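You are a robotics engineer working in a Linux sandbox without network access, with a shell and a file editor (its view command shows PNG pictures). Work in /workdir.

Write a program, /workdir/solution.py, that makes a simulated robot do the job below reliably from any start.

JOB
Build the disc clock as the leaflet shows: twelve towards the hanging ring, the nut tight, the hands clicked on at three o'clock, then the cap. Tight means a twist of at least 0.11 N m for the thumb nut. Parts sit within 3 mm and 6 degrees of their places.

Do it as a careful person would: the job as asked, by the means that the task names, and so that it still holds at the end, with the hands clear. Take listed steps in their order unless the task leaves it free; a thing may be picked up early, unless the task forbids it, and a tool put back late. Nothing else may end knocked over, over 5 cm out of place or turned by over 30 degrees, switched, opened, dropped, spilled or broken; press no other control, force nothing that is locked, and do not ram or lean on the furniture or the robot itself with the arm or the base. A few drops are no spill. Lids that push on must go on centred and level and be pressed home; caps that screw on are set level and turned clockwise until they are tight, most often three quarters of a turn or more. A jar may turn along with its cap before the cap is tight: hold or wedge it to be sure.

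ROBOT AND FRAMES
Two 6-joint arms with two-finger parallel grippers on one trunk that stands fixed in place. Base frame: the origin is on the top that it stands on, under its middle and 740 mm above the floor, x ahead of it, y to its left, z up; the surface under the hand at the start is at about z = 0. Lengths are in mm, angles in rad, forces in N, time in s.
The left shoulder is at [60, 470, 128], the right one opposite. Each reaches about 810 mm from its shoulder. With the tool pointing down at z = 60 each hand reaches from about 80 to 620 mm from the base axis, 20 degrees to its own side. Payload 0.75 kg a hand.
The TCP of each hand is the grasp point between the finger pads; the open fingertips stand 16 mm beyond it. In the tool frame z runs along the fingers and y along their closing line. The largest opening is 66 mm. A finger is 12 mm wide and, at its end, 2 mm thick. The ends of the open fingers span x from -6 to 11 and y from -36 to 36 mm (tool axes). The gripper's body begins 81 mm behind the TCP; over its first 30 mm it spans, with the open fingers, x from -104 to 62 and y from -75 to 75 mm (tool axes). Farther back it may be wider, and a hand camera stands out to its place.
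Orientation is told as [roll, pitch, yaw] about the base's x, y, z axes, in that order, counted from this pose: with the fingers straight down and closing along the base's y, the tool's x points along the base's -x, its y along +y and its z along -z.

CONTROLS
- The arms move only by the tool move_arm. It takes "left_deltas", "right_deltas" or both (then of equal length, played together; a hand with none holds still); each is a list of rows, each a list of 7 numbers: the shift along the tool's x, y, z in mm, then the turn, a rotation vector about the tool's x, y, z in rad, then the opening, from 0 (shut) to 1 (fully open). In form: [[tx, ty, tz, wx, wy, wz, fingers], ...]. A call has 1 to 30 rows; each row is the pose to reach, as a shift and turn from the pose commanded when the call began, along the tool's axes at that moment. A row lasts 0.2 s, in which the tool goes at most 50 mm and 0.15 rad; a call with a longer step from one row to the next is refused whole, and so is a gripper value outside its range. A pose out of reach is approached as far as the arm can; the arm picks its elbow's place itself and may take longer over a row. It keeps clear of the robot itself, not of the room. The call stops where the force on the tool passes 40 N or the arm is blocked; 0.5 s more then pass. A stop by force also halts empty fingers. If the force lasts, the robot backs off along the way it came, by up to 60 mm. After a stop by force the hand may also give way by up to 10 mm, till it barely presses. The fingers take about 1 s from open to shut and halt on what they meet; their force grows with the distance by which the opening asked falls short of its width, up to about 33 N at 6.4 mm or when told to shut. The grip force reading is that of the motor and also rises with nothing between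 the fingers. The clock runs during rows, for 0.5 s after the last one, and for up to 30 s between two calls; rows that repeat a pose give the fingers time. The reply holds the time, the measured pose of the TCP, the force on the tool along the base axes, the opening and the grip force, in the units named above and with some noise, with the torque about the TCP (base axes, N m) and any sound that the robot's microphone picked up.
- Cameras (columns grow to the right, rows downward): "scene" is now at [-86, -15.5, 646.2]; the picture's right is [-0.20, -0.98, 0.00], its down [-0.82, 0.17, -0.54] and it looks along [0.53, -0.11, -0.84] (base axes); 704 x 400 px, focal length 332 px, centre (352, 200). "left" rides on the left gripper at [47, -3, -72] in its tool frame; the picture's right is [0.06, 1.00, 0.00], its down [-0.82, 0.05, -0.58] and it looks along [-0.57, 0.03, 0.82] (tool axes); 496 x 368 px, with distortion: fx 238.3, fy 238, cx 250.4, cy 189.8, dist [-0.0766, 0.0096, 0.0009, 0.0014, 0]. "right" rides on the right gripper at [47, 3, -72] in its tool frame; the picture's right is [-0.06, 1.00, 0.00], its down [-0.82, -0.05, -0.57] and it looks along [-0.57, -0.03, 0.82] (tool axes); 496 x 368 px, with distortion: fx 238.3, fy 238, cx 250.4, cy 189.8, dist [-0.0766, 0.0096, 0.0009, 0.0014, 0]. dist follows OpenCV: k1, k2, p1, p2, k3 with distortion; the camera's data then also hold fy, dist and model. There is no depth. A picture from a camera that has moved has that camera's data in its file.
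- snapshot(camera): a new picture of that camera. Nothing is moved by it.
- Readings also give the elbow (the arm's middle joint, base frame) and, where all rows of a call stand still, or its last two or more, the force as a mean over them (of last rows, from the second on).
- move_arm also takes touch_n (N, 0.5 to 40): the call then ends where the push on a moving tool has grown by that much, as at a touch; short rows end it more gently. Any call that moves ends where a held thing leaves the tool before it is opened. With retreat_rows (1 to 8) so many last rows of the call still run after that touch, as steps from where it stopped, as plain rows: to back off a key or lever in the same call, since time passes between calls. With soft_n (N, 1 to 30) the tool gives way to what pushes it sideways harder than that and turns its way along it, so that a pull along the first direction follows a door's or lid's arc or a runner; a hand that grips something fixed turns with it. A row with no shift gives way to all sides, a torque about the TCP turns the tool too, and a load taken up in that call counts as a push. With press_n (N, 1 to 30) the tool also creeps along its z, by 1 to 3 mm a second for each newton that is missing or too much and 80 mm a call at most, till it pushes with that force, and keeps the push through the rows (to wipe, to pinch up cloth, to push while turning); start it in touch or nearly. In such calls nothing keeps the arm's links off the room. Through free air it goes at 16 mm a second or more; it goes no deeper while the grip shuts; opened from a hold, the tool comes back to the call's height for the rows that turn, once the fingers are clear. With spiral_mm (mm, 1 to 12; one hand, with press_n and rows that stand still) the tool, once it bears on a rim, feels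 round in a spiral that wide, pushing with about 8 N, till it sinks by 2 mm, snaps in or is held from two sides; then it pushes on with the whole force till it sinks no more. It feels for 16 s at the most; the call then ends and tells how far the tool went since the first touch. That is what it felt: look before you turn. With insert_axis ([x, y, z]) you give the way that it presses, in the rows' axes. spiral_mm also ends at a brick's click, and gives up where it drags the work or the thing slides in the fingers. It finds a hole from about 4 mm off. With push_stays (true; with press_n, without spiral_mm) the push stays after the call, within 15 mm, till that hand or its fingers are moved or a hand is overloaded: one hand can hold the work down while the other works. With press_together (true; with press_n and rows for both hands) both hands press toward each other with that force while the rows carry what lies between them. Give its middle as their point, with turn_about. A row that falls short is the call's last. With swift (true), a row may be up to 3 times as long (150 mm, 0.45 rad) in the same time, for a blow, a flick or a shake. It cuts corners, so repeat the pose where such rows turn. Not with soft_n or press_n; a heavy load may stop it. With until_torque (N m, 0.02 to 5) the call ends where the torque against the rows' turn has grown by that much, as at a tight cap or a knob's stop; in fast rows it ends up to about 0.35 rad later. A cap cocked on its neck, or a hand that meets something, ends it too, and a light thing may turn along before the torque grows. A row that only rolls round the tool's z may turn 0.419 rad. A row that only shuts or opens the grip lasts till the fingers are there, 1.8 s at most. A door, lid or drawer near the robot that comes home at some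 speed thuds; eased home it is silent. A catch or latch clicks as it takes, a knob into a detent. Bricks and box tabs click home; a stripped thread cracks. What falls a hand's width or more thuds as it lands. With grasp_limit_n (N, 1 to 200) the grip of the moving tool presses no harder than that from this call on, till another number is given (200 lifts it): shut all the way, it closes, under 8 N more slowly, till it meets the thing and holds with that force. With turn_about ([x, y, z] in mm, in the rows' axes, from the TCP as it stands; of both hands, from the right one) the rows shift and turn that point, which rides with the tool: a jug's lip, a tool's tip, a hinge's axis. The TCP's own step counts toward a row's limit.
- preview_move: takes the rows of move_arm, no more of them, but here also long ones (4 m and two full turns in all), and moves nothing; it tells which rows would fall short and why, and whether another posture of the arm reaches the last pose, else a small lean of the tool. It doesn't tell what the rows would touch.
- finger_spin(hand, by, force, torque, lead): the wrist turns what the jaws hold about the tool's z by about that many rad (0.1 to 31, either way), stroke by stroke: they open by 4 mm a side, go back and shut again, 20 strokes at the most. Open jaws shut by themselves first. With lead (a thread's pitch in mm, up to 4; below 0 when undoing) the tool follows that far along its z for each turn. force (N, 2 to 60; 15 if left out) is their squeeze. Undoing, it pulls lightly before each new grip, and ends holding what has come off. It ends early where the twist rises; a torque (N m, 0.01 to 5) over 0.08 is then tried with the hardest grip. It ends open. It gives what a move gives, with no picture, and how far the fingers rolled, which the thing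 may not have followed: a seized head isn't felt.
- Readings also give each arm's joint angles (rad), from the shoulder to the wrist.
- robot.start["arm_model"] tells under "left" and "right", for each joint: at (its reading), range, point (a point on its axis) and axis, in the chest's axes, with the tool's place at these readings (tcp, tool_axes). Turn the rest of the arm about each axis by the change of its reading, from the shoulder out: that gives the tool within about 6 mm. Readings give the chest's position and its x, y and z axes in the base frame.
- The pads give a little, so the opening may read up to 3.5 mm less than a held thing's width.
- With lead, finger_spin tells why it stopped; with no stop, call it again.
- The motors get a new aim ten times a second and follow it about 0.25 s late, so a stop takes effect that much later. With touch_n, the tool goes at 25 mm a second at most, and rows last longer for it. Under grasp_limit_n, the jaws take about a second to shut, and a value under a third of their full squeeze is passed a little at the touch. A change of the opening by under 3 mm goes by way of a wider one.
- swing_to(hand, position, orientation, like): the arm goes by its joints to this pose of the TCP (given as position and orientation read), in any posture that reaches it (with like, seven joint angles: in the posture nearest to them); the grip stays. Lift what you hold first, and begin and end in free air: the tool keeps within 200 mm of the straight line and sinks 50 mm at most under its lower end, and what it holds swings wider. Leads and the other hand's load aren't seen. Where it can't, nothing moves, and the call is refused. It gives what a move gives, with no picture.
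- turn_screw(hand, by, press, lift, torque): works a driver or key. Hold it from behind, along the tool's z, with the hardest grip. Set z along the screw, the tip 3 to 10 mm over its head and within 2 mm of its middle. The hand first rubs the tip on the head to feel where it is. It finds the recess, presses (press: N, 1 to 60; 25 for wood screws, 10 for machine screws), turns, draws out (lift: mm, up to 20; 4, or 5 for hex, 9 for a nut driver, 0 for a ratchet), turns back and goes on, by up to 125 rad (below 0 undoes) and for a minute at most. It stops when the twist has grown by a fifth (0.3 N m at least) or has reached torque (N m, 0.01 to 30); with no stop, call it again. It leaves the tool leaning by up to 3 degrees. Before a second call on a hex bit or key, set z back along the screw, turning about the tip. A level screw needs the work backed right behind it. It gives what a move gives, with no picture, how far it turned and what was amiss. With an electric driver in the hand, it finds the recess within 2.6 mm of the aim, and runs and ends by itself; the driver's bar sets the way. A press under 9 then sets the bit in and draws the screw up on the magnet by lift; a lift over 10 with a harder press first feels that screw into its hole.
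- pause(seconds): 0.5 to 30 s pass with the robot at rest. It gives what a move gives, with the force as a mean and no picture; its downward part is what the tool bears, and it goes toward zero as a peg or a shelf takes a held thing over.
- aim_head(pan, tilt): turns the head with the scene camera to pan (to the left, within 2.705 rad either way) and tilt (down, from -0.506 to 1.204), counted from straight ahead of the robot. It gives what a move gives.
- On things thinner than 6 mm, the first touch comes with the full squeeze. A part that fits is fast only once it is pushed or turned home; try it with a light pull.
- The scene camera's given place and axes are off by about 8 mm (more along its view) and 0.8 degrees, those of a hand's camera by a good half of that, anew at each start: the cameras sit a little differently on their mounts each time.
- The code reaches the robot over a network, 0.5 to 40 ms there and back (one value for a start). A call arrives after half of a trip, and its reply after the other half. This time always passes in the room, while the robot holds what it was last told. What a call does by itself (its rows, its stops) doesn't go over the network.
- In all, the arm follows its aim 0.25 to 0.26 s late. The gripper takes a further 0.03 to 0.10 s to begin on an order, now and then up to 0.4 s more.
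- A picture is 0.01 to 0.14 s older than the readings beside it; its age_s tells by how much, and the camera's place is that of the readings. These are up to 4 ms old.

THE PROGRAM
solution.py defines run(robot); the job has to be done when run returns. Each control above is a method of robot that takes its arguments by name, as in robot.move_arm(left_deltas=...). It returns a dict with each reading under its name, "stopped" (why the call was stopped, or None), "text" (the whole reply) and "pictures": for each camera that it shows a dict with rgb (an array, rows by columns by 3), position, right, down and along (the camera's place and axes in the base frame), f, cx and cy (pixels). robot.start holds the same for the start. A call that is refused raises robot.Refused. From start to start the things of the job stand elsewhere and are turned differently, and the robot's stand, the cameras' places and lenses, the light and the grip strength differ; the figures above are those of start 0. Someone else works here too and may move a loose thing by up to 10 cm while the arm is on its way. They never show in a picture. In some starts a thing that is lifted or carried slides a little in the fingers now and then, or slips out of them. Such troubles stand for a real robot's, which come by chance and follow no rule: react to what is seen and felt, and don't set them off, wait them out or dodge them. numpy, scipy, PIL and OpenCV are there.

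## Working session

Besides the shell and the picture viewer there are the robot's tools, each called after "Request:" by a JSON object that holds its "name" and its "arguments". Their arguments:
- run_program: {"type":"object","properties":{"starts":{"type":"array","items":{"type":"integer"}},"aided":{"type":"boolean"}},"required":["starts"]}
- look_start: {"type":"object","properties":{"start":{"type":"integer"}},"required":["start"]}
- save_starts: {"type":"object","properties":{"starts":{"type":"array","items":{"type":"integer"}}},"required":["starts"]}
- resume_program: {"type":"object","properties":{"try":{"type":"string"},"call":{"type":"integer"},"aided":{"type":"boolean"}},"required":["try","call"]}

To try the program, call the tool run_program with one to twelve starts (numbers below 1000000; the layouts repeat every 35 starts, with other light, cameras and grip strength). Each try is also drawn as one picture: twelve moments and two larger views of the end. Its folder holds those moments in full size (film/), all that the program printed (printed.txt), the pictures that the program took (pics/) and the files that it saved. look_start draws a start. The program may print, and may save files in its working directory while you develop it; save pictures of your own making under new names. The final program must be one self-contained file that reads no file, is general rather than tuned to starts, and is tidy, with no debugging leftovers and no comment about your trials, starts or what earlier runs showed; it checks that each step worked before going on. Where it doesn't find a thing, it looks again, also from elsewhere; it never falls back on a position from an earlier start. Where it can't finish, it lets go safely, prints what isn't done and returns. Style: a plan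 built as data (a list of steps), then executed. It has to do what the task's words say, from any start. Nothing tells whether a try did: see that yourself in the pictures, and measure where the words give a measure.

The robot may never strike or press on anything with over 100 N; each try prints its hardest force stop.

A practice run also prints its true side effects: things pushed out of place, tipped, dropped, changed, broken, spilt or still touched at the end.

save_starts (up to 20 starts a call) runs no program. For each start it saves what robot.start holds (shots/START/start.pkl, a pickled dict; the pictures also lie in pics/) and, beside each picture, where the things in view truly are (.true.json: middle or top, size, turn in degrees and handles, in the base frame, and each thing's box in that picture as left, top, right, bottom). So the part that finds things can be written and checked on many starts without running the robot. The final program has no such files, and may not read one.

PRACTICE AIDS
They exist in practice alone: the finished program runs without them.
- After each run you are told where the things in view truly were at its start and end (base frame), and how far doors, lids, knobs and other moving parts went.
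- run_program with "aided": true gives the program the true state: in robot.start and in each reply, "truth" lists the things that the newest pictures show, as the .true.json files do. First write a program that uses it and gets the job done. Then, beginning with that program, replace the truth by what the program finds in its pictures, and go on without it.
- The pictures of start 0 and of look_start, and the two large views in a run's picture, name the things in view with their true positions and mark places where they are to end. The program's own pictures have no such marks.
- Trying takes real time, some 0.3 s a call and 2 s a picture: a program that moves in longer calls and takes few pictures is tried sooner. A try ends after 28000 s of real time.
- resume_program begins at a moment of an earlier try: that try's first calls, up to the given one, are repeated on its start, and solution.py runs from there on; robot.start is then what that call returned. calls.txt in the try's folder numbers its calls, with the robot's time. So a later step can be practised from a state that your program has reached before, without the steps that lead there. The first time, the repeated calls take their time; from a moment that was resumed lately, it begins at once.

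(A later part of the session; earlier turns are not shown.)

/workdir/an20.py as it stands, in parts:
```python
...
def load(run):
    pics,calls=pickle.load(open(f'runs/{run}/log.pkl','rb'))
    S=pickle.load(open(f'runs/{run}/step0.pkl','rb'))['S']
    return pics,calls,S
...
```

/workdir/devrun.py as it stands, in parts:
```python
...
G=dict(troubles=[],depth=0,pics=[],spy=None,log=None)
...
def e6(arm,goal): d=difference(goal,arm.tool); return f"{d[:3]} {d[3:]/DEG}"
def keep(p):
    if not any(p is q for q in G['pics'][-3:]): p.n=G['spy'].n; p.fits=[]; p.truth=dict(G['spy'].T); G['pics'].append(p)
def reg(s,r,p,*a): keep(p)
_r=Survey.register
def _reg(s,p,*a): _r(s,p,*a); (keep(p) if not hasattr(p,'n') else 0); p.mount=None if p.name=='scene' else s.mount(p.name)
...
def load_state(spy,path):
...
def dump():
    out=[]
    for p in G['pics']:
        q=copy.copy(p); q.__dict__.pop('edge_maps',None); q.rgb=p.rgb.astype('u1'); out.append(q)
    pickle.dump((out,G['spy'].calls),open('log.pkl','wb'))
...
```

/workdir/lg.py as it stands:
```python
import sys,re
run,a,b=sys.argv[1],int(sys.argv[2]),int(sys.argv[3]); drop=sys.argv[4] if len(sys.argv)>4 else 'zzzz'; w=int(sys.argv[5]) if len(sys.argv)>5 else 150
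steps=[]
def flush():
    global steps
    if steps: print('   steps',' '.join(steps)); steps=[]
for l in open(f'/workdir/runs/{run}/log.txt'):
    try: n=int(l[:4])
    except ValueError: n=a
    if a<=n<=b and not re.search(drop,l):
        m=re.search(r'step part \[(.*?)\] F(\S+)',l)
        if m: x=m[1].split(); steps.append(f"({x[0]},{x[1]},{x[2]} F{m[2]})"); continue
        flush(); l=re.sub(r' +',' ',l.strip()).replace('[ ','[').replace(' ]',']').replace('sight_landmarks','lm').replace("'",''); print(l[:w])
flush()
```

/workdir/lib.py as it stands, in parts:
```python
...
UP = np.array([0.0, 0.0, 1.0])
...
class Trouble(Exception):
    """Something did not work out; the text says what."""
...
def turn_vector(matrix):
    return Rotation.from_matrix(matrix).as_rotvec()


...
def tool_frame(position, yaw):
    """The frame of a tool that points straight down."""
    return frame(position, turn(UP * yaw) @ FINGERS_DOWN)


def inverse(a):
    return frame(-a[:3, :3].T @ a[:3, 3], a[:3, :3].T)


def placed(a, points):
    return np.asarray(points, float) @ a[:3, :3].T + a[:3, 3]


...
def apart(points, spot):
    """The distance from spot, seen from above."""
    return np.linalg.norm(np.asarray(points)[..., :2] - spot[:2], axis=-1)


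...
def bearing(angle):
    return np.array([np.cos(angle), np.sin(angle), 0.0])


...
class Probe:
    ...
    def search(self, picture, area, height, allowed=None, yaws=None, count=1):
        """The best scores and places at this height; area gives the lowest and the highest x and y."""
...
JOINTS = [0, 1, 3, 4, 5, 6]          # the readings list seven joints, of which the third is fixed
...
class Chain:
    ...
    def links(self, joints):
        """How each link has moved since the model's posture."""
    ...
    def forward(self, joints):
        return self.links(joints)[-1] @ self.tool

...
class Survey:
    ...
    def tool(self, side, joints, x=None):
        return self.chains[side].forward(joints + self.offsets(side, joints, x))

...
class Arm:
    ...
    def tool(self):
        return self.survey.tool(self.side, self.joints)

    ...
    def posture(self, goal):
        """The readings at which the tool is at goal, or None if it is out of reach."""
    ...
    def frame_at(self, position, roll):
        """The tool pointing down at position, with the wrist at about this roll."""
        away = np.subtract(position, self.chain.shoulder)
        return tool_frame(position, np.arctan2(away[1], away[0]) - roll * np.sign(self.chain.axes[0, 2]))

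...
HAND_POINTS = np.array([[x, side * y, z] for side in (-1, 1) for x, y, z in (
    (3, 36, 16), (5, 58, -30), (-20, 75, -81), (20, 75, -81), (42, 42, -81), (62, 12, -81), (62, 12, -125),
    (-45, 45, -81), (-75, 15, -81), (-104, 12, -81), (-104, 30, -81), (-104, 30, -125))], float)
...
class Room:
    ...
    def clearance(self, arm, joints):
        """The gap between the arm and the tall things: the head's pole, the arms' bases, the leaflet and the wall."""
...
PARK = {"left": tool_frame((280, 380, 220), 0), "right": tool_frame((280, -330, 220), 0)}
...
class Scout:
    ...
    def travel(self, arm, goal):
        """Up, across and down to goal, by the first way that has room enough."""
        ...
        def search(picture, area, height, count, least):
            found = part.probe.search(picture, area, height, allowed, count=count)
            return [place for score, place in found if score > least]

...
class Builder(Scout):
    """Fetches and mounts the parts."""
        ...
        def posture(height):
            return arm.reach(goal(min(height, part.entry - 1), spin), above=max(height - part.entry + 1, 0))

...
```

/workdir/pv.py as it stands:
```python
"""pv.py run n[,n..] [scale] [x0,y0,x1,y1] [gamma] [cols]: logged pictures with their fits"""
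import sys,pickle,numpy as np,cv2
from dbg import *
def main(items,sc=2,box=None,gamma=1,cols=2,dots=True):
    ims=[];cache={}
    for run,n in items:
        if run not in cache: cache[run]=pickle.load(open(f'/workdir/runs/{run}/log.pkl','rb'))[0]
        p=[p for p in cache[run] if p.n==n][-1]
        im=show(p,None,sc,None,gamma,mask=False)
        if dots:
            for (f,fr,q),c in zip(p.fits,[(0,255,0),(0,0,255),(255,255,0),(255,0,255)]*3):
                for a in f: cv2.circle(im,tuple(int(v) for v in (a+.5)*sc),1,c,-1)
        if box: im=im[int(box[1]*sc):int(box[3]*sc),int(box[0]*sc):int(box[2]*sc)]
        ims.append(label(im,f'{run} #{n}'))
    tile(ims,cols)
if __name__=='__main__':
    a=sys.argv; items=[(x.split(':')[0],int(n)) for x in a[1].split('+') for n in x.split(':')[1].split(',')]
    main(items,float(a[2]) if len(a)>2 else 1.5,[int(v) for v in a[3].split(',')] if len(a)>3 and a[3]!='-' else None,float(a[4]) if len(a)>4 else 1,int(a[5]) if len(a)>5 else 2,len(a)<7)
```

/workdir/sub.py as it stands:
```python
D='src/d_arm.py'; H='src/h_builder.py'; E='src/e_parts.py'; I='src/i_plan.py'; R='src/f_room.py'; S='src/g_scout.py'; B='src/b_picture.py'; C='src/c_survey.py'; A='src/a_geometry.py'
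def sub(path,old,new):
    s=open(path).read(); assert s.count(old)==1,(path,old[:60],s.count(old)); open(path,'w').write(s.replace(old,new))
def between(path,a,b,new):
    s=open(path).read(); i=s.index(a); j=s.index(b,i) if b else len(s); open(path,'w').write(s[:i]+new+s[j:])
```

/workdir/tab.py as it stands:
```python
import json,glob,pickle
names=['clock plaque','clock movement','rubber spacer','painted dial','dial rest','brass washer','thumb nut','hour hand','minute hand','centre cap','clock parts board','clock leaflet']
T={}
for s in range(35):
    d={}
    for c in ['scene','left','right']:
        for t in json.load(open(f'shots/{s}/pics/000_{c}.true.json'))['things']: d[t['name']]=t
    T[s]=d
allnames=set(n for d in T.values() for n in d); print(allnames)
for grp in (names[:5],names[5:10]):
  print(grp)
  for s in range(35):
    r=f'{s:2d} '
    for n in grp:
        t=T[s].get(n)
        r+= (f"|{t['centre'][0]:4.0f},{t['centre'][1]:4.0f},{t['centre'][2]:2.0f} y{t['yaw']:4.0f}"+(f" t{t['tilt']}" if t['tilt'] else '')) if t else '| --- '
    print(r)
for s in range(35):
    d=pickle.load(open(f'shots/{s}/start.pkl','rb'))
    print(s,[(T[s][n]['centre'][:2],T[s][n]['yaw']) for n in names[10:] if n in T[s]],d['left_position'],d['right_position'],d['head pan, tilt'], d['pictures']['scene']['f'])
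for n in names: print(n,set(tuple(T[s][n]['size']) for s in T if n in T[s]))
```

View /workdir/runs/040_start42/film.png

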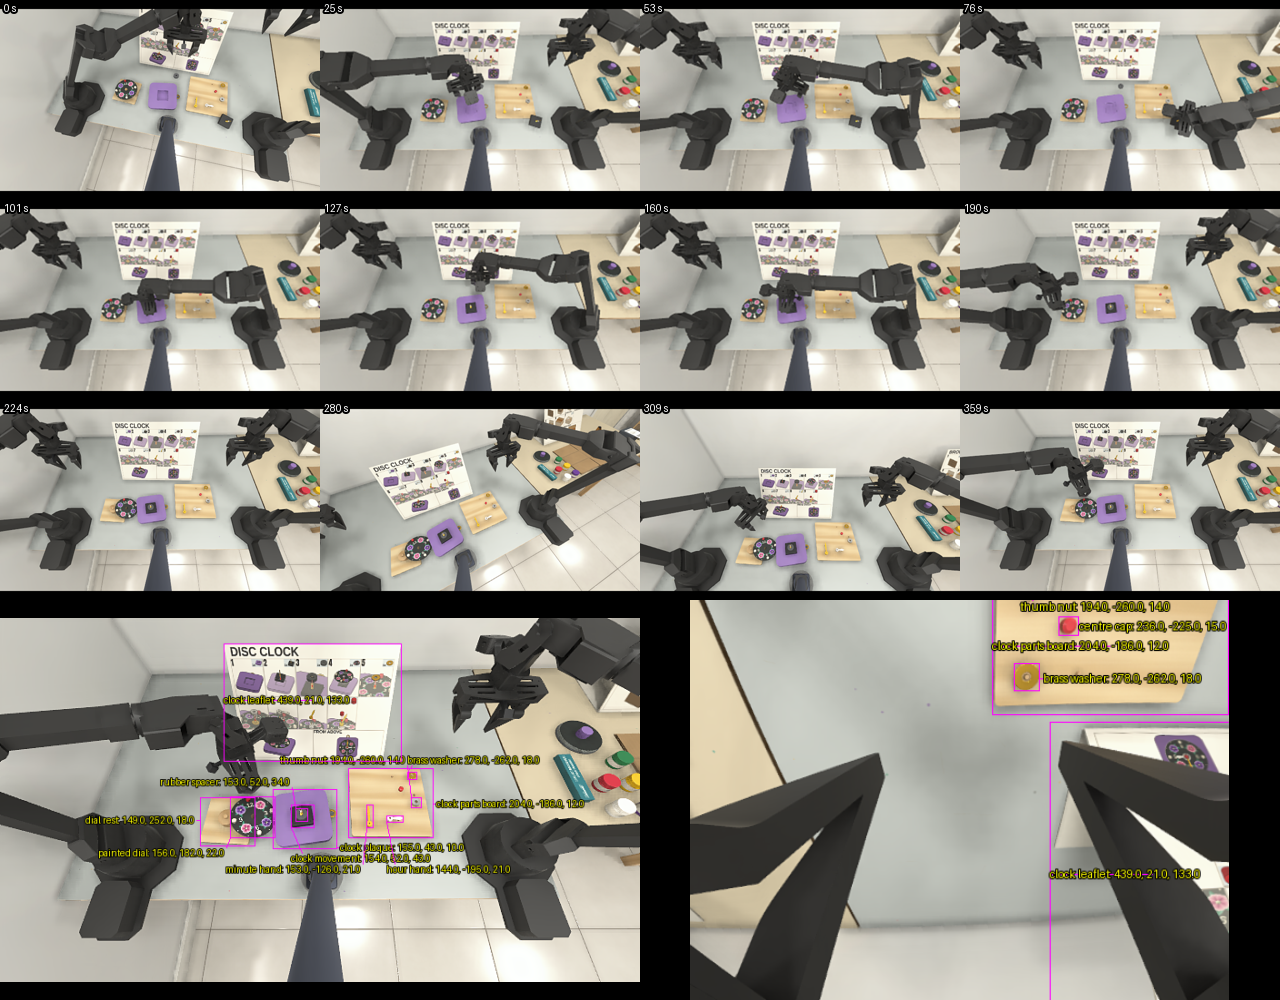

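```bash
cd /workdir && free -g | head -2; nproc; python3 lg.py 040_start37 67 110 'fit #|sight_land' 150 | head -48; python3 lg.py 040_start68 57 85 'fit #|sight_land' 130 | head -30
```

```text
               total        used        free      shared  buff/cache   available
Mem:               3           0           2           0           0           3
2
67 inspect movement [0.1 -0.3 0.2] y-0.0 t0.2 <[144. 7. 12.] y1 t0> <[144. 7.8 0.] y1 t0>
67 ===== 6 put the spacer on
67 search #4 0.84[58. -118.]
68 travel right [57.5 -117.5 100.] J5 0.51 err [0.8 0.4 -0.3] clr 36 w66.1
69 search #69 0.83[62. -122.]
69 locate spacer [58.1 -117.9 -0.2] y0.0 t0.3 <[61. -116. 0.] y11 t0> probe 0.80
69 pick_up > spacer
70 travel right [61.1 -117.8 45.3] J5 1.59 err [0.8 -0.5 -1.1] clr 32 w47.0
71 locate spacer [58. -117.6 -0.3] y0.0 t0.4 <[61. -116. 0.] y11 t0> probe 0.68
74 land [-0.2 -1.4 -0.1] tip [60.8 -119. 21.2] F0.5 T0.01 w47.0
77 push 0 tip [60.6 -118.4 10.4] F-0.6 T0.05 w47.0
77 come_down err [-0.4 -0.7 1.1] tip [60.6 -118.4 10.4] F-0.6 T0.05 w47.0
78 grip 0 tip [60.8 -117.8 10.4] F-0.9 T0.01 w0.0
78 TROUBLE the fingers did not get hold of the spacer
79 grip 11.0 tip [60.7 -117.7 10.5] F-0.3 T0.01 w11.0
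80 go err [0.2 1.5 3.2] tip [60.9 -116.2 31.7] F-1.7 T0.03 w11.0
81 travel right [280. -330. 220.] J5 0.58 err [-0.5 1.8 -1.8] clr 51 w66.1
82 search #82 0.84[55. -118.] 0.70[215. -322.] 0.68[128. -560.]
83 travel right [55. -117.5 100.] J5 0.52 err [-0.5 1.1 1.] clr 37 w66.1
84 search #84 0.83[60. -122.]
84 locate spacer [57.6 -118.4 -0.1] y0.0 t0.1 <[61. -116. 0.] y11 t0> probe 0.80
84 pick_up > spacer
86 travel right [54.6 -118.4 45.3] J5 -1.54 err [-0. 0.5 0.6] clr 26 w47.0
87 locate spacer [57.9 -117.9 -1.1] y0.0 t0.4 <[61. -116. 0.] y11 t0> probe 0.78
90 land [0.7 -1.5 -0.2] tip [55.6 -119.4 21.1] F0.6 T0.00 w47.0
93 push 0 tip [55.7 -119.5 9.7] F-0.6 T0.01 w47.0
93 come_down err [0.8 -1.6 0.4] tip [55.7 -119.5 9.7] F-0.6 T0.01 w47.0
94 grip 0 tip [56. -118.4 10.] F-0.8 T0.01 w0.0
94 TROUBLE the fingers did not get hold of the spacer
95 grip 11.0 tip [56. -118.3 10.2] F-1.0 T0.02 w11.0
96 go err [-0.1 1.1 2.6] tip [55.9 -117.1 30.8] F-1.9 T0.00 w11.0
98 travel right [280. -330. 220.] J5 0.58 err [-1.6 0.3 -1.2] clr 53 w65.5
99 search #99 0.85[55. -118.] 0.70[212. -322.] 0.67[128. -560.]
100 travel right [55. -117.5 100.] J5 0.52 err [1.4 1.9 0.8] clr 35 w65.5
101 search #101 0.83[62. -122.]
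101 locate spacer [58. -118.2 -0.3] y0.0 t0.2 <[61. -116. 0.] y11 t0> probe 0.81
101 pick_up > spacer
102 travel right [60.6 -119.7 45.3] J5 2.11 err [-0.1 0.2 0.3] clr 49 w46.7
103 locate spacer [57.8 -118.9 -0.5] y0.0 t0.6 <[61. -116. 0.] y11 t0> probe 0.60
105 land [0.3 -1.6 -1.1] tip [60.7 -122. 20.2] F0.4 T0.01 w46.7
108 push 0 tip [60.8 -120.8 9.8] F-0.6 T-0.01 w46.7
108 come_down err [0.3 -0.5 0.5] tip [60.8 -120.8 9.8] F-0.6 T-0.01 w46.7
109 grip 0 tip [61. -119.1 9.9] F-0.5 T-0.01 w0.0
109 TROUBLE the fingers did not get hold of the spacer
110 grip 11.0 tip [61. -119. 10.] F-0.5 T0.00 w11.0
File "/workdir/devrun.py", line 123, in main
if t: raise t
^^^^^^^
57 inspect movement [0. -0.7 1.3] y-0.2 t0.4 <[203. 62. 12.] y178 t0> <[203. 62.3 0.] y-2 t0>
57 ===== 6 put the spacer on
57 search #4 0.96[165. -355.]
58 travel right [165. -355. 100.] J5 0.06 err [0.2 0.2 -1.8] clr 35 w66.0
59 search #59 0.93[168. -358.]
59 locate spacer [166.3 -357.1 -0.1] y-0.0 t0.3 <[172. -356. 0.] y86 t0> probe 0.93
59 pick_up > spacer
60 !! right hand out of reach, approached as far as the arm can: row 15 (row 15: the arm would meet the robots body; short by 10.0
60 TROUBLE the right arm was stopped (row 15 (row 15: the arm would meet the robots body; short by 10.0 mm and 0.0 rad))
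61 go err [-1.4 -2. -1.7] tip [167.3 -357.6 48.1] F-1.9 T0.02 w47.0
62 travel right [280. -330. 220.] J5 0.64 err [-1.9 -1.6 -6.] clr 118 w66.0
63 search #63 0.97[165. -355.] 0.72[282. -232.] 0.39[132. -560.]
64 travel right [165. -355. 100.] J5 0.06 err [0.6 -1.9 -1.9] clr 34 w66.0
65 search #65 0.92[168. -360.]
65 locate spacer [166.4 -357.7 0.] y-0.0 t0.2 <[172. -356. 0.] y86 t0> probe 0.91
65 pick_up > spacer
66 !! right hand out of reach, approached as far as the arm can: row 15 (row 15: the arm would meet the robots body; short by 10.0
66 TROUBLE the right arm was stopped (row 15 (row 15: the arm would meet the robots body; short by 10.0 mm and 0.0 rad))
67 go err [-1.9 -1.8 -1.8] tip [168.1 -359.7 48.] F-1.8 T-0.01 w47.0
68 travel right [280. -330. 220.] J5 0.62 err [-0.8 -3.8 -4.9] clr 120 w66.0
69 search #69 0.97[165. -355.] 0.71[282. -232.] 0.40[180. -210.]
70 travel right [165. -355. 100.] J5 0.08 err [-1.7 0.7 -1.4] clr 34 w66.0
71 search #71 0.93[168. -360.]
71 locate spacer [166.4 -357.4 -0.2] y-0.0 t0.2 <[172. -356. 0.] y86 t0> probe 0.93
71 pick_up > spacer
72 !! right hand out of reach, approached as far as the arm can: row 15 (row 15: the arm would meet the robots body; short by 11.0
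72 TROUBLE the right arm was stopped (row 15 (row 15: the arm would meet the robots body; short by 11.0 mm and 0.0 rad))
73 go err [-1.9 -1.1 -0.6] tip [169. -358.3 48.4] F-2.0 T0.00 w47.0
74 travel right [280. -330. 220.] J5 0.63 err [-0.6 -0.1 -7.2] clr 117 w66.0
75 search #75 0.96[165. -355.] 0.71[280. -232.] 0.40[180. -210.]
```

```bash
cd /workdir && python3 lg.py 040_start65 364 405 'fit #|sight_land|travel|check_hold >' 150 | head -40; echo;  python3 lg.py 040_start68 366 393 'fit #|sight_land|travel|check_hold >' 150; echo; python3 lg.py 040_start68 444 470 'fit #|sight_land|travel' 150
```

```text
364 check_hold [2.3 -0.1 18.5] y-0.5 t0.9 w13.8
364 put_on > hour hand
366 check_hold [2.2 0. 18.2] y-0.8 t2.0 w13.8
370 land [-0.8 -0.3 -2.3] part [-0.7 0.2 74.7] F0.8 T0.00 w13.8
371 check_hold [2.3 -0.1 17.9] y-0.3 t1.8 w13.8
371 is_as_believed True part [-0.4 0.4 75.1] F0.8 T0.00 w13.8
371 lower > hour hand
   steps (-0.4,-1.1,72.5 F0.3) (-0.5,-0.3,71. F0.5) (-0.6,-0.5,68.2 F1.2) (-0.4,-0.,66.4 F1.2) (-0.4,0.6,63.8 F1.1) (-0.4,1.1,60.7 F1.8) (-0.4,1.4,60.3 F6.8)
380 wiggle [-0.4 1.4 60.3] (1.5,) part [-2.8 -2.6 53.9] F0.7 T-0.05 w13.8
   steps (-2.6,-2.6,53.7 F0.8) (-2.5,-2.1,53.3 F1.8) (-2.7,-2.,52.8 F2.9)
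384 !! heard: snap, pop
   steps (-2.6,-1.,51.7 F10.7)
385 push 0 tip [-5.3 -1.2 56.3] F-1.7 T-0.01 w13.8
386 grip 24.8 tip [-4.9 -1.1 56.5] F-0.7 T-0.01 w24.8
387 go err [0. 0.2 -2.1] tip [-4.9 -1. 72.4] F-1.4 T-0.05 w24.8
389 inspect hour hand [1.3 0. 4.9] y1.2 t0.6 <[181.5 19.8 52.] y-3 t0> <[182.4 20. 0.] y86 t0>
389 TROUBLE the hour hand is not in its place
391 inspect hour hand [0.2 -0.3 2.9] y1.9 t0.5 <[181.5 19.8 52.] y-3 t0> <[182.4 20. 0.] y86 t0>
391 press_on > dial
396 land [-0.2 -1.9 -1.4] tip [2.1 0.1 84.6] F-0.8 T-0.01 w50.5
399 push 0 tip [1.6 0.1 39.5] F-0.3 T-0.01 w50.5
399 come_down err [-0.7 -1.7 1.3] tip [1.6 0.1 39.5] F-0.3 T-0.01 w50.5
400 push 3 tip [0.4 -1. 39.] F1.1 T-0.02 w50.5
401 !! heard: snap
401 push 5 tip [0.5 -1.1 38.4] F5.0 T0.05 w50.5
402 push 0 tip [0.2 -2.3 38.6] F-0.5 T-0.02 w50.5
403 go err [0.1 -0.4 -1.3] tip [0.4 -2.8 55.4] F-1.9 T0.00 w50.5
405 inspect hour hand [0.2 -0.2 1.4] y0.6 t0.5 <[181.5 19.8 51.] y-3 t0> <[182.4 20. 0.] y86 t0>
405 ===== 14 click the minute hand on at twelve
405 search #4 0.89[120. -122.]

366 check_hold [1. -0.1 19.1] y0.5 t0.4 w13.9
366 put_on > hour hand
368 check_hold [1.1 -0.1 18.9] y0.6 t0.8 w13.9
373 land [-0.7 -0.6 0.6] part [-0.5 -0.1 77.5] F-0.7 T-0.01 w13.9
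374 check_hold [1.1 -0.1 18.4] y0.5 t1.4 w13.9
374 is_as_believed True part [-0.7 -0.2 77.9] F-0.7 T-0.01 w13.9
374 lower > hour hand
   steps (-1.2,0.1,76.8 F0.1) (-1.2,0.6,76. F0.8) (-1.2,0.8,72.4 F1.1) (-1.4,0.,69.5 F1.2) (-1.4,0.4,66.9 F1.3) (-1.3,0.6,64.5 F0.9) (-1.1,0.5,61.2 F0.8) (-1.3,-0.2,58. F1.2) (-0.9,-0.3,57. F1.2) (-1.1,0.1,54.5 F1.4) (-1.,0.3,52.8 F2.5)
386 !! heard: snap
   steps (-0.6,-0.1,52.1 F6.8)
387 push 0 tip [-0.6 1. 55.] F-3.1 T0.02 w13.9
388 grip 24.9 tip [-0.3 2.2 55.3] F-0.1 T0.00 w25.0
389 go err [-0.2 -0.4 -0.5] tip [-0.5 1.7 72.8] F-1.5 T0.00 w25.0
391 inspect hour hand [1.5 -0.1 4.1] y-0.0 t0.3 <[188.2 35.9 51.] y-107 t0> <[188.4 35.6 0.] y-17 t0>
391 TROUBLE the hour hand is not in its place
393 inspect hour hand [0.5 -0.1 2.1] y-0.3 t1.0 <[188.2 35.9 51.] y-107 t0> <[188.4 35.6 0.] y-17 t0>
393 ===== 14 click the minute hand on at twelve
393 search #4 0.92[116. -108.]

444 check_hold > was [1.8 0. 18.2] y-164.9 t0.5 truth-in-tool [-3.8 -4. 17.6] <[179. -169. 27.] y119 t1>
444 check_hold [1.9 -0. 18.5] y-164.9 t0.7 w11.8
444 put_on > cap
446 check_hold > was [1.9 -0. 18.5] y-164.9 t0.7 truth-in-tool [1.1 -9.7 18.1] <[186. 32. 85.] y179 t1>
446 check_hold [1.5 -0. 18.6] y-164.9 t0.7 w11.8
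449 land [0.4 -0.3 -0.5] part [0.5 0.2 76.5] F-0.2 T0.00 w11.8
450 check_hold > was [1.5 -0. 18.6] y-164.9 t0.7 truth-in-tool [1.5 -9.3 18.2] <[189. 32. 77.] y178 t0>
450 check_hold [0.6 0.4 21.8] y-164.9 t0.4 w11.8
450 is_as_believed False part [0.6 0.9 73.3] F-0.2 T0.00 w11.8
452 check_hold > was [0.6 0.4 21.8] y-164.9 t0.4 truth-in-tool [1. -9.8 18.2] <[188. 33. 90.] y178 t0>
452 check_hold [-0.2 0.3 23.2] y-164.9 t0.2 w11.8
458 land [0.3 -0.5 0.3] part [0.4 0. 77.2] F0.3 T0.07 w11.8
459 check_hold > was [-0.2 0.3 23.2] y-164.9 t0.2 truth-in-tool [0.6 -9.5 18.4] <[189. 31. 82.] y178 t1>
459 check_hold [-0.9 0.2 24.9] y-164.9 t0.2 w11.8
459 is_as_believed True part [0.7 0.5 75.4] F0.3 T0.07 w11.8
459 lower > cap
   steps (0.3,0.5,72.2 F-0.4) (-0.,1.1,70.9 F0.6) (-0.1,-0.1,66.7 F0.6)
463 push 3 part [0.7 -0.6 66.3] F0.9 T0.01 w11.8
464 push 5 part [0.8 -0.8 65.9] F6.3 T-0.02 w11.8
465 push 7 part [0.7 -1.2 65.7] F9.8 T0.00 w11.8
466 push 10 part [1.3 -2. 64.7] F13.1 T0.01 w12.0
467 push 13 part [2.1 -4.8 60.2] F13.8 T0.00 w11.8
468 push 3 part [2.1 -5. 60.2] F6.8 T0.07 w11.8
468 TROUBLE the cap does not go on
468 lay_down > cap
```

```bash
cd /workdir && python3 - <<'E'
from sub import *
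sub('devrun.py',"def keep(p):\n","def keep(p):\n    for q in G['pics'][1:-3]:\n        if q.name!='scene' or q.n>8: q.__dict__.pop('edge_maps',None); q.rgb=q.rgb.astype('u1',copy=False)\n")
E
python3 pv.py 040_start68:444,446,450,452,459+039_start6:463 6 220,130,285,200 0.8 6
```

```text
(no output)
```

View /workdir/tmp/a.png

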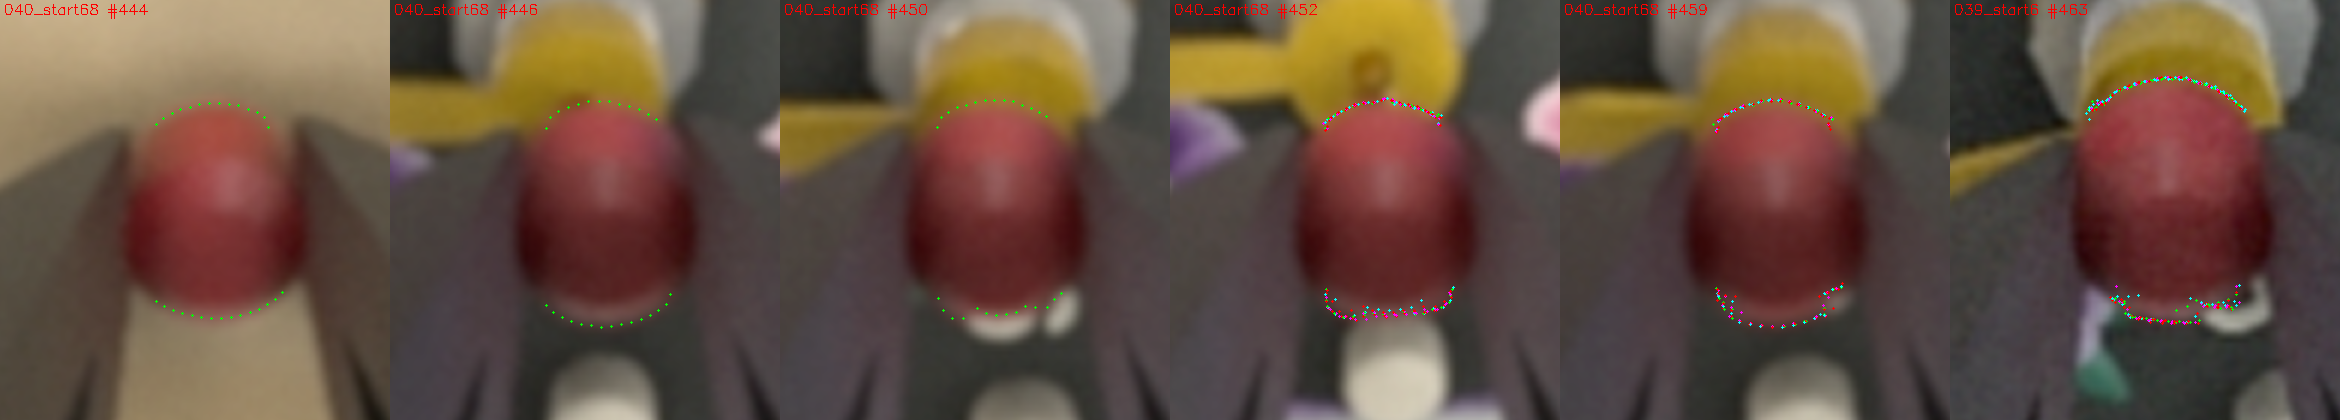

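```bash
cd /workdir && cat > off.py <<'E'
"""offline access to a saved state"""
import pickle,types,numpy as np,devrun,lib
from lib import *
devrun.log=lambda *a:None; Trouble.__init__=devrun._ti; devrun.G['spy']=types.SimpleNamespace(n=0,T={})
def state(run,k):
    spy=types.SimpleNamespace(start=None,T={},n=0); return devrun.load_state(spy,f'/workdir/runs/{run}/step{k}.pkl')
def pics(run):
    P,C=pickle.load(open(f'/workdir/runs/{run}/log.pkl','rb'))
    for p in P: p.rgb=p.rgb.astype('f4')
    return {p.n:p for p in P},{c[0]:c for c in C}
E
python3 - <<'E'
from off import *
b=state('040_start62',7); arm=b.arms['left']; ch=arm.chain
print(ch.points.round(),ch.tool[:3,3])
def corner(j): return placed(ch.links(j)[1],ch.points[2]-[60,0,0])
for j in ([0.616,-0.45,2.121,0.049,1.492,0.283],[0.654,-0.436,2.119,0.031,1.492,0.288],[0.682,-0.463,2.135,0.019,1.442,0.244],[0.723,-0.45,2.115,0.014,1.443,0.248]): print(corner(np.array(j)))
for z in (45,70,114,138,180,220):
    print(z,[ (r,round(corner(arm.posture(arm.frame_at([60+r*.3,470-r*.954,z],0)))[1]-470)) for r in (160,180,200,220,240,260,280,300,330)])
b=state('040_start68',6); arm=b.arms['right']; P,C=pics('040_start68')
for n in (60,66,72):
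    r=C[n][3]; j=np.array(r['right_joint angles'])[JOINTS]; print(j,r['right_position'],b.room.clearance(arm,j), apart(placed(b.survey.tool('right',j),HAND_POINTS),arm.chain.shoulder).round())
E
python3 lg.py 040_start68 75 92 'fit #|sight_land' 130 | head; python3 tab.py | head -40
```

```text
[[ 60. 470.  80.]
 [ 60. 470. 128.]
 [174. 228. 276.]
 [251.  67. 367.]
 [289. -13. 412.]
 [288. -11. 308.]] [287.1  -9.3 212.7]
[-39.5 473.8 399.1]
[-36.3 475.2 400.2]
[-41.8 482.5 398. ]
[-38.6 484.4 399.1]
45 [(160, 65), (180, 44), (200, 24), (220, 5), (240, -13), (260, -30), (280, -46), (300, -62), (330, -84)]
70 [(160, 82), (180, 61), (200, 41), (220, 22), (240, 3), (260, -14), (280, -31), (300, -48), (330, -72)]
114 [(160, 103), (180, 82), (200, 63), (220, 44), (240, 25), (260, 7), (280, -11), (300, -28), (330, -54)]
138 [(160, 109), (180, 90), (200, 71), (220, 52), (240, 33), (260, 15), (280, -3), (300, -21), (330, -46)]
180 [(160, 115), (180, 97), (200, 79), (220, 61), (240, 42), (260, 24), (280, 7), (300, -11), (330, -37)]
220 [(160, 115), (180, 98), (200, 81), (220, 63), (240, 46), (260, 28), (280, 11), (300, -7), (330, -34)]
[ 0.8 -0.5  2.7  0.   0.9  0.6] [171.5, -348.4, 49.3] 41.418409702907084 [140. 132. 155. 115. 101. 101. 101. 184. 221. 249. 245. 245. 177. 191. 221. 195. 155. 119. 119. 221. 232. 257. 264. 264.]
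[ 0.8 -0.5  2.7  0.   0.9  0.6] [172.8, -350.6, 49.4] 40.698530518949056 [140. 132. 155. 115. 101. 101. 101. 184. 220. 249. 244. 244. 177. 191. 220. 194. 155. 119. 119. 220. 231. 257. 264. 264.]
[ 0.8 -0.5  2.7  0.   0.9  0.6] [173.8, -350.0, 48.6] 41.682472563805376 [141. 133. 156. 116. 102. 102. 102. 184. 221. 250. 245. 245. 178. 192. 221. 195. 156. 120. 120. 221. 232. 258. 265. 264.]
75 search #75 0.96[165. -355.] 0.71[280. -232.] 0.40[180. -210.]
76 travel right [165. -355. 100.] J5 0.07 err [-3. -0.7 -1.2] clr 32 w66.0
77 search #77 0.93[168. -360.]
77 locate spacer [166.5 -357.6 0.1] y-0.0 t0.2 <[172. -356. 0.] y86 t0> probe 0.92
77 pick_up > spacer
78 travel right [169.1 -356.1 38.1] J5 0.36 err [0.2 -1. 0.6] clr 35 w47.0
79 locate spacer [166.5 -356.9 -0.7] y-0.0 t0.6 <[172. -356. 0.] y86 t0> probe 0.89
82 land [-0.4 -0.8 -0.4] tip [168.8 -356.1 12.9] F-0.2 T-0.01 w47.0
85 push 0 tip [169.7 -354.1 2.1] F-1.1 T-0.02 w47.0
85 come_down err [0.3 1.1 0.8] tip [169.7 -354.1 2.1] F-1.1 T-0.02 w47.0
{'clock plaque', 'rubber spacer', 'hour hand', 'dial rest', 'clock leaflet', 'minute hand', 'centre cap', 'painted dial', 'brush box', 'brass washer', 'thumb nut', 'clock parts board', 'clock movement'}
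['clock plaque', 'clock movement', 'rubber spacer', 'painted dial', 'dial rest']
 0 | 211, -20,10 y  -5| 364,-285,31 y-158| 219,-431, 5 y -90| 150, 224,35 y -39| 150, 224,18 y -64
 1 | 161,  51,10 y-179| 386,-234,31 y-112|  81,-215,10 y-131 t20| 174, 235,35 y -80| 174, 235,18 y-105
 2 | 156,  12,10 y -88| 221,-143,40 y  33|  61,-116, 5 y  11| 166, 192,35 y -84| 166, 192,18 y-109
 3 | 234,  45,10 y-167| 297,-176,40 y  -7|  80,-297, 5 y 105| 139, 279,35 y -35| 139, 279,18 y -60
 4 | 177,  36,10 y -79|  65,-214,35 y 179 t11|  31,-138, 5 y -83| 212, 232,35 y -70| 212, 232,18 y -95
 5 | 205,  35,10 y 104| 405,-303,31 y  79| 318,-207, 9 y-130 t17| 198, 274,35 y -44| 198, 274,18 y -69
 6 | 219,  54,10 y -77| 337,-292,31 y 177|  54,-179, 5 y  48| 149, 254,35 y -91| 149, 254,18 y-116
 7 | 158,  44,10 y-172|  76,-279,36 y -19 t10| 299,   0, 5 y  26| 149, 252,35 y -69| 149, 252,18 y -94
 8 | 181,  34,10 y -84| 281,-113,40 y-108| 367,-266, 5 y  79| 139, 235,35 y -38| 139, 235,18 y -63
 9 | 154,  47,10 y   6| 380,-283,31 y 104| 135,-278,14 y -46| 172, 260,35 y -65| 172, 260,18 y -90
10 | 183,  46,10 y -85| 131,-265,40 y -77| 290,-142,14 y  19| 194, 238,35 y -50| 194, 238,18 y -75
11 | 228,  39,10 y-166|  91,-299,38 y -54 t13| 325,-188, 5 y 176| 180, 242,35 y -58| 180, 242,18 y -83
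12 | 216, -10,10 y 178|  58,-190,35 y-153 t8| 107,-352,10 y   0 t19| 152, 225,35 y -66| 152, 225,18 y -91
13 | 208,  36,10 y -77|  43,-160,31 y 150| 226,-359, 5 y  -6| 187, 228,35 y -66| 187, 228,18 y -91
14 | 235,  55,10 y  90| 270,-362,31 y -62| 365,-289, 5 y  27| 158, 270,35 y -84| 158, 270,18 y-109
15 | 205,  46,10 y -19| 379,-268,31 y 140| 199,-339, 5 y -46| 167, 244,35 y -61| 167, 244,18 y -86
16 | 182,  39,10 y 178| 110,-307,37 y -54 t11| 258,-169,14 y-147| 139, 251,35 y -56| 139, 251,18 y -81
17 | 210, 100,10 y -80| 324,-298,31 y 106| 132, -32,14 y -54| 163, 290,35 y -81| 163, 290,18 y-106
18 | 160,  20,10 y -92|  47,-277,40 y -57|  33, -77,12 y 112 t29| 103, 226,35 y -82| --- 
19 | 197,  55,10 y -69|  46,-140,31 y  21| 295,-186,14 y 162| 150, 263,35 y -54| 150, 263,18 y -79
20 | 180,  40,10 y-100| 337,-279,31 y-173| 240,-334, 5 y-111| 135, 270,35 y -68| 135, 270,18 y -93
21 | 206,  93,10 y 101| 255,-121,40 y  39| 337,-169, 5 y 132| 163, 302,35 y -55| 163, 302,18 y -80
22 | 164, -10,10 y -91| 275,-140,40 y -23|  39,-212, 5 y-124| 124, 207,35 y -70| 124, 207,18 y -95
23 | 167,  51,10 y -78| 319,-317,31 y  -9| 131, -75,12 y -31 t29|  94, 262,35 y -58|  94, 262,18 y -83
24 | 188,  36,10 y 108|  68,-249,36 y 116 t9| 292,-363, 5 y-124| 168, 243,35 y -70| 168, 243,18 y -95
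25 | 187,  46,10 y 175| 235,-109,40 y -27| 163,-301,10 y -16 t21| 133, 255,35 y -44| 133, 255,18 y -69
26 | 218, 109,10 y-174| 289,-111,40 y  84| 336,-201, 5 y -32| 192, 321,35 y -53| 192, 321,18 y -78
27 | 169,  19,10 y -98| 199,-140,40 y  80| 298,-253, 5 y  97| 139, 205,35 y -69| 139, 205,18 y -94
28 | 191,  -4,10 y 125| 375,-308,31 y 117| 115,-335,14 y  -7| 198, 206,35 y -74| 198, 206,18 y -99
29 | 216,  52,10 y -93| 224,-129,40 y  93| 178,-305, 9 y-177 t17| 199, 264,35 y -54| 199, 264,18 y -79
30 | 196,  48,10 y  -4|  75,-227,37 y 156 t11| 336,-276, 5 y 177| 136, 237,35 y -45| 136, 237,18 y -70
31 | 173,  98,10 y -81|  67,-136,36 y 150 t9|  89,-279, 5 y-125| 149, 317,35 y -33| 149, 317,18 y -58
32 | 180,  21,10 y -88| 290,-138,40 y-177|  70,-130, 5 y -97| 199, 282,35 y -91| 199, 282,18 y-116
33 | 212,  63,10 y -91| 295, -86,40 y-179| 172,-356, 5 y  86| 189, 274,35 y -56| 189, 274,18 y -81
34 | 168,  46,10 y   7|  14,-251,35 y 170 t9| 188,-324, 5 y  20|  88, 265,35 y -37|  88, 265,18 y -62
['brass washer', 'thumb nut', 'hour hand', 'minute hand', 'centre cap']
 0 | 273,-310,18 y -90| 163,-303,14 y   6| 138,-244,21 y -90| 147,-175,21 y -90| 277,-234,15 y -91
 1 | 273,-260,18 y -90| 191,-286,14 y  46| 138,-194,21 y -90| 147,-125,21 y -90| 282,-167,15 y 162Exception ignored on flushing sys.stdout:
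BrokenPipeError: [Errno 32] Broken pipe
```

```bash
cd /workdir
cat > ex6.py <<'E'
import numpy as np,re,pickle,lib
from lib import *
def run(robot):
    b=Builder(robot); arm=b.arms['right']; b.travel(b.arms['left'],PARK['left']); b.travel(arm,tool_frame((260,-300,150),0)); out=[]
    origin=inverse(arm.chain.forward(arm.aim))
    def probe(goals):
        rows=[]
        for g in goals:
            s=origin@g; rows.append([*map(float,s[:3,3]),*map(float,turn_vector(s[:3,:3])),0.7])
        r=robot.preview_move(right_deltas=rows); t=r['text'] if isinstance(r,dict) else str(r)
        return t
    first=True
    for waist in (0.3,0.8,1.45):
        for z in (20,50,110):
            line=[]
            for roll in (-2.4,-1.6,-1.1,-0.6,0,0.6,1.1,1.6,2.4):
                rs=np.arange(250,104,-5)
                goals=[arm.frame_at(arm.chain.shoulder*[1,1,0]+r*bearing(waist)+z*UP,roll) for r in rs]
                t=probe(goals)
                if first: print(t[:700]); first=False
                m=re.search(r'row (\d+)',t); line.append(int(rs[int(m[1])-1]) if m else 0); out.append(('base',waist,z,roll,line[-1],t[:300]))
            print(waist,z,line)
    for ang in (-1.4,-0.7,0):
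        for z in (20,110):
            line=[]
            for roll in (-2.4,-1.6,-0.8,0,0.8,1.6,2.4):
                rs=np.arange(190,44,-5)
                goals=[arm.frame_at(r*bearing(ang)+z*UP,roll) for r in rs]
                t=probe(goals); m=re.search(r'row (\d+)',t); line.append(int(rs[int(m[1])-1]) if m else 0); out.append(('pole',ang,z,roll,line[-1],t[:300]))
            print('pole',ang,z,line)
    pickle.dump(out,open('prev.pkl','wb'))
E
cat > solution.py <<'E'
import sys; sys.path.insert(0,'/workdir')
from ex6 import run
E
```

```text
(no output)
```

Request:
{"name": "run_program", "arguments": {"starts": [33], "aided": true}}

```text
start 33: the program ran to its end; ended at 8 s after 125 calls; force stops 0; side effects: none; picture: runs/041_start33/film.png
truly, at the start (base frame, mm): clock plaque middle [212.0, 63.0, 10.0], turned -91.0 degrees; rubber spacer middle [172.0, -356.0, 5.0], turned 86.0 degrees; painted dial middle [189.0, 274.0, 35.0], turned -56.0 degrees; brass washer middle [285.0, -232.0, 18.0], turned -85.0 degrees; clock movement middle [295.0, -86.0, 40.0], turned -179.0 degrees; thumb nut middle [188.0, -209.0, 14.0], turned -171.0 degrees; hour hand middle [145.0, -178.0, 21.0], turned -85.0 degrees; minute hand middle [148.0, -108.0, 21.0], turned -85.0 degrees; centre cap middle [178.0, -168.0, 15.0], turned 120.0 degrees; clock leaflet middle [444.0, 35.0, 133.0], turned -88.0 degrees; clock parts board middle [204.0, -164.0, 12.0], turned -85.0 degrees; dial rest middle [189.0, 274.0, 18.0], turned -81.0 degrees
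truly, at the end (base frame, mm): clock plaque middle [212.0, 63.0, 10.0], turned -91.0 degrees; rubber spacer middle [172.0, -356.0, 5.0], turned 86.0 degrees; painted dial middle [189.0, 274.0, 35.0], turned -56.0 degrees; brass washer middle [285.0, -232.0, 18.0], turned -85.0 degrees; clock movement middle [295.0, -86.0, 40.0], turned -179.0 degrees; thumb nut middle [188.0, -209.0, 14.0], turned -171.0 degrees; hour hand middle [145.0, -178.0, 21.0], turned -85.0 degrees; minute hand middle [148.0, -108.0, 21.0], turned -85.0 degrees; centre cap middle [178.0, -168.0, 15.0], turned 120.0 degrees; clock parts board middle [204.0, -164.0, 12.0], turned -85.0 degrees; dial rest middle [189.0, 274.0, 18.0], turned -81.0 degrees; clock leaflet middle [444.0, 35.0, 133.0], turned -88.0 degrees; brush box middle [270.0, -723.0, 10.0], turned 1.0 degrees
right hand would fall short: row 20, 21, 22, 23, 24, 25, 26, 27, 28, 29, 30 (row 20: the arm would meet the robot's body; short by 8.0 mm and 0.0 rad; no clear posture reaches the last pose from here)
0.3 20 [155, 170, 175, 160, 130, 150, 175, 170, 170]
0.3 50 [150, 165, 165, 150, 125, 145, 165, 165, 160]
0.3 110 [0, 0, 0, 0, 0, 0, 0, 0, 0]
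0.8 20 [250, 170, 175, 155, 130, 160, 175, 170, 160]
0.8 50 [250, 165, 165, 140, 120, 150, 170, 165, 150]
0.8 110 [250, 0, 0, 0, 0, 0, 0, 0, 0]
1.45 20 [250, 160, 165, 160, 130, 150, 165, 160, 160]
1.45 50 [250, 160, 160, 150, 120, 140, 155, 160, 155]
1.45 110 [250, 0, 0, 0, 0, 0, 0, 0, 0]
pole -1.4 20 [190, 190, 90, 125, 95, 105, 85]
pole -1.4 110 [190, 190, 100, 90, 80, 75, 65]
pole -0.7 20 [190, 90, 115, 100, 105, 85, 80]
pole -0.7 110 [190, 90, 85, 60, 65, 0, 0]
pole 0 20 [190, 115, 95, 100, 85, 80, 95]
pole 0 110 [190, 85, 0, 60, 50, 45, 50]
```

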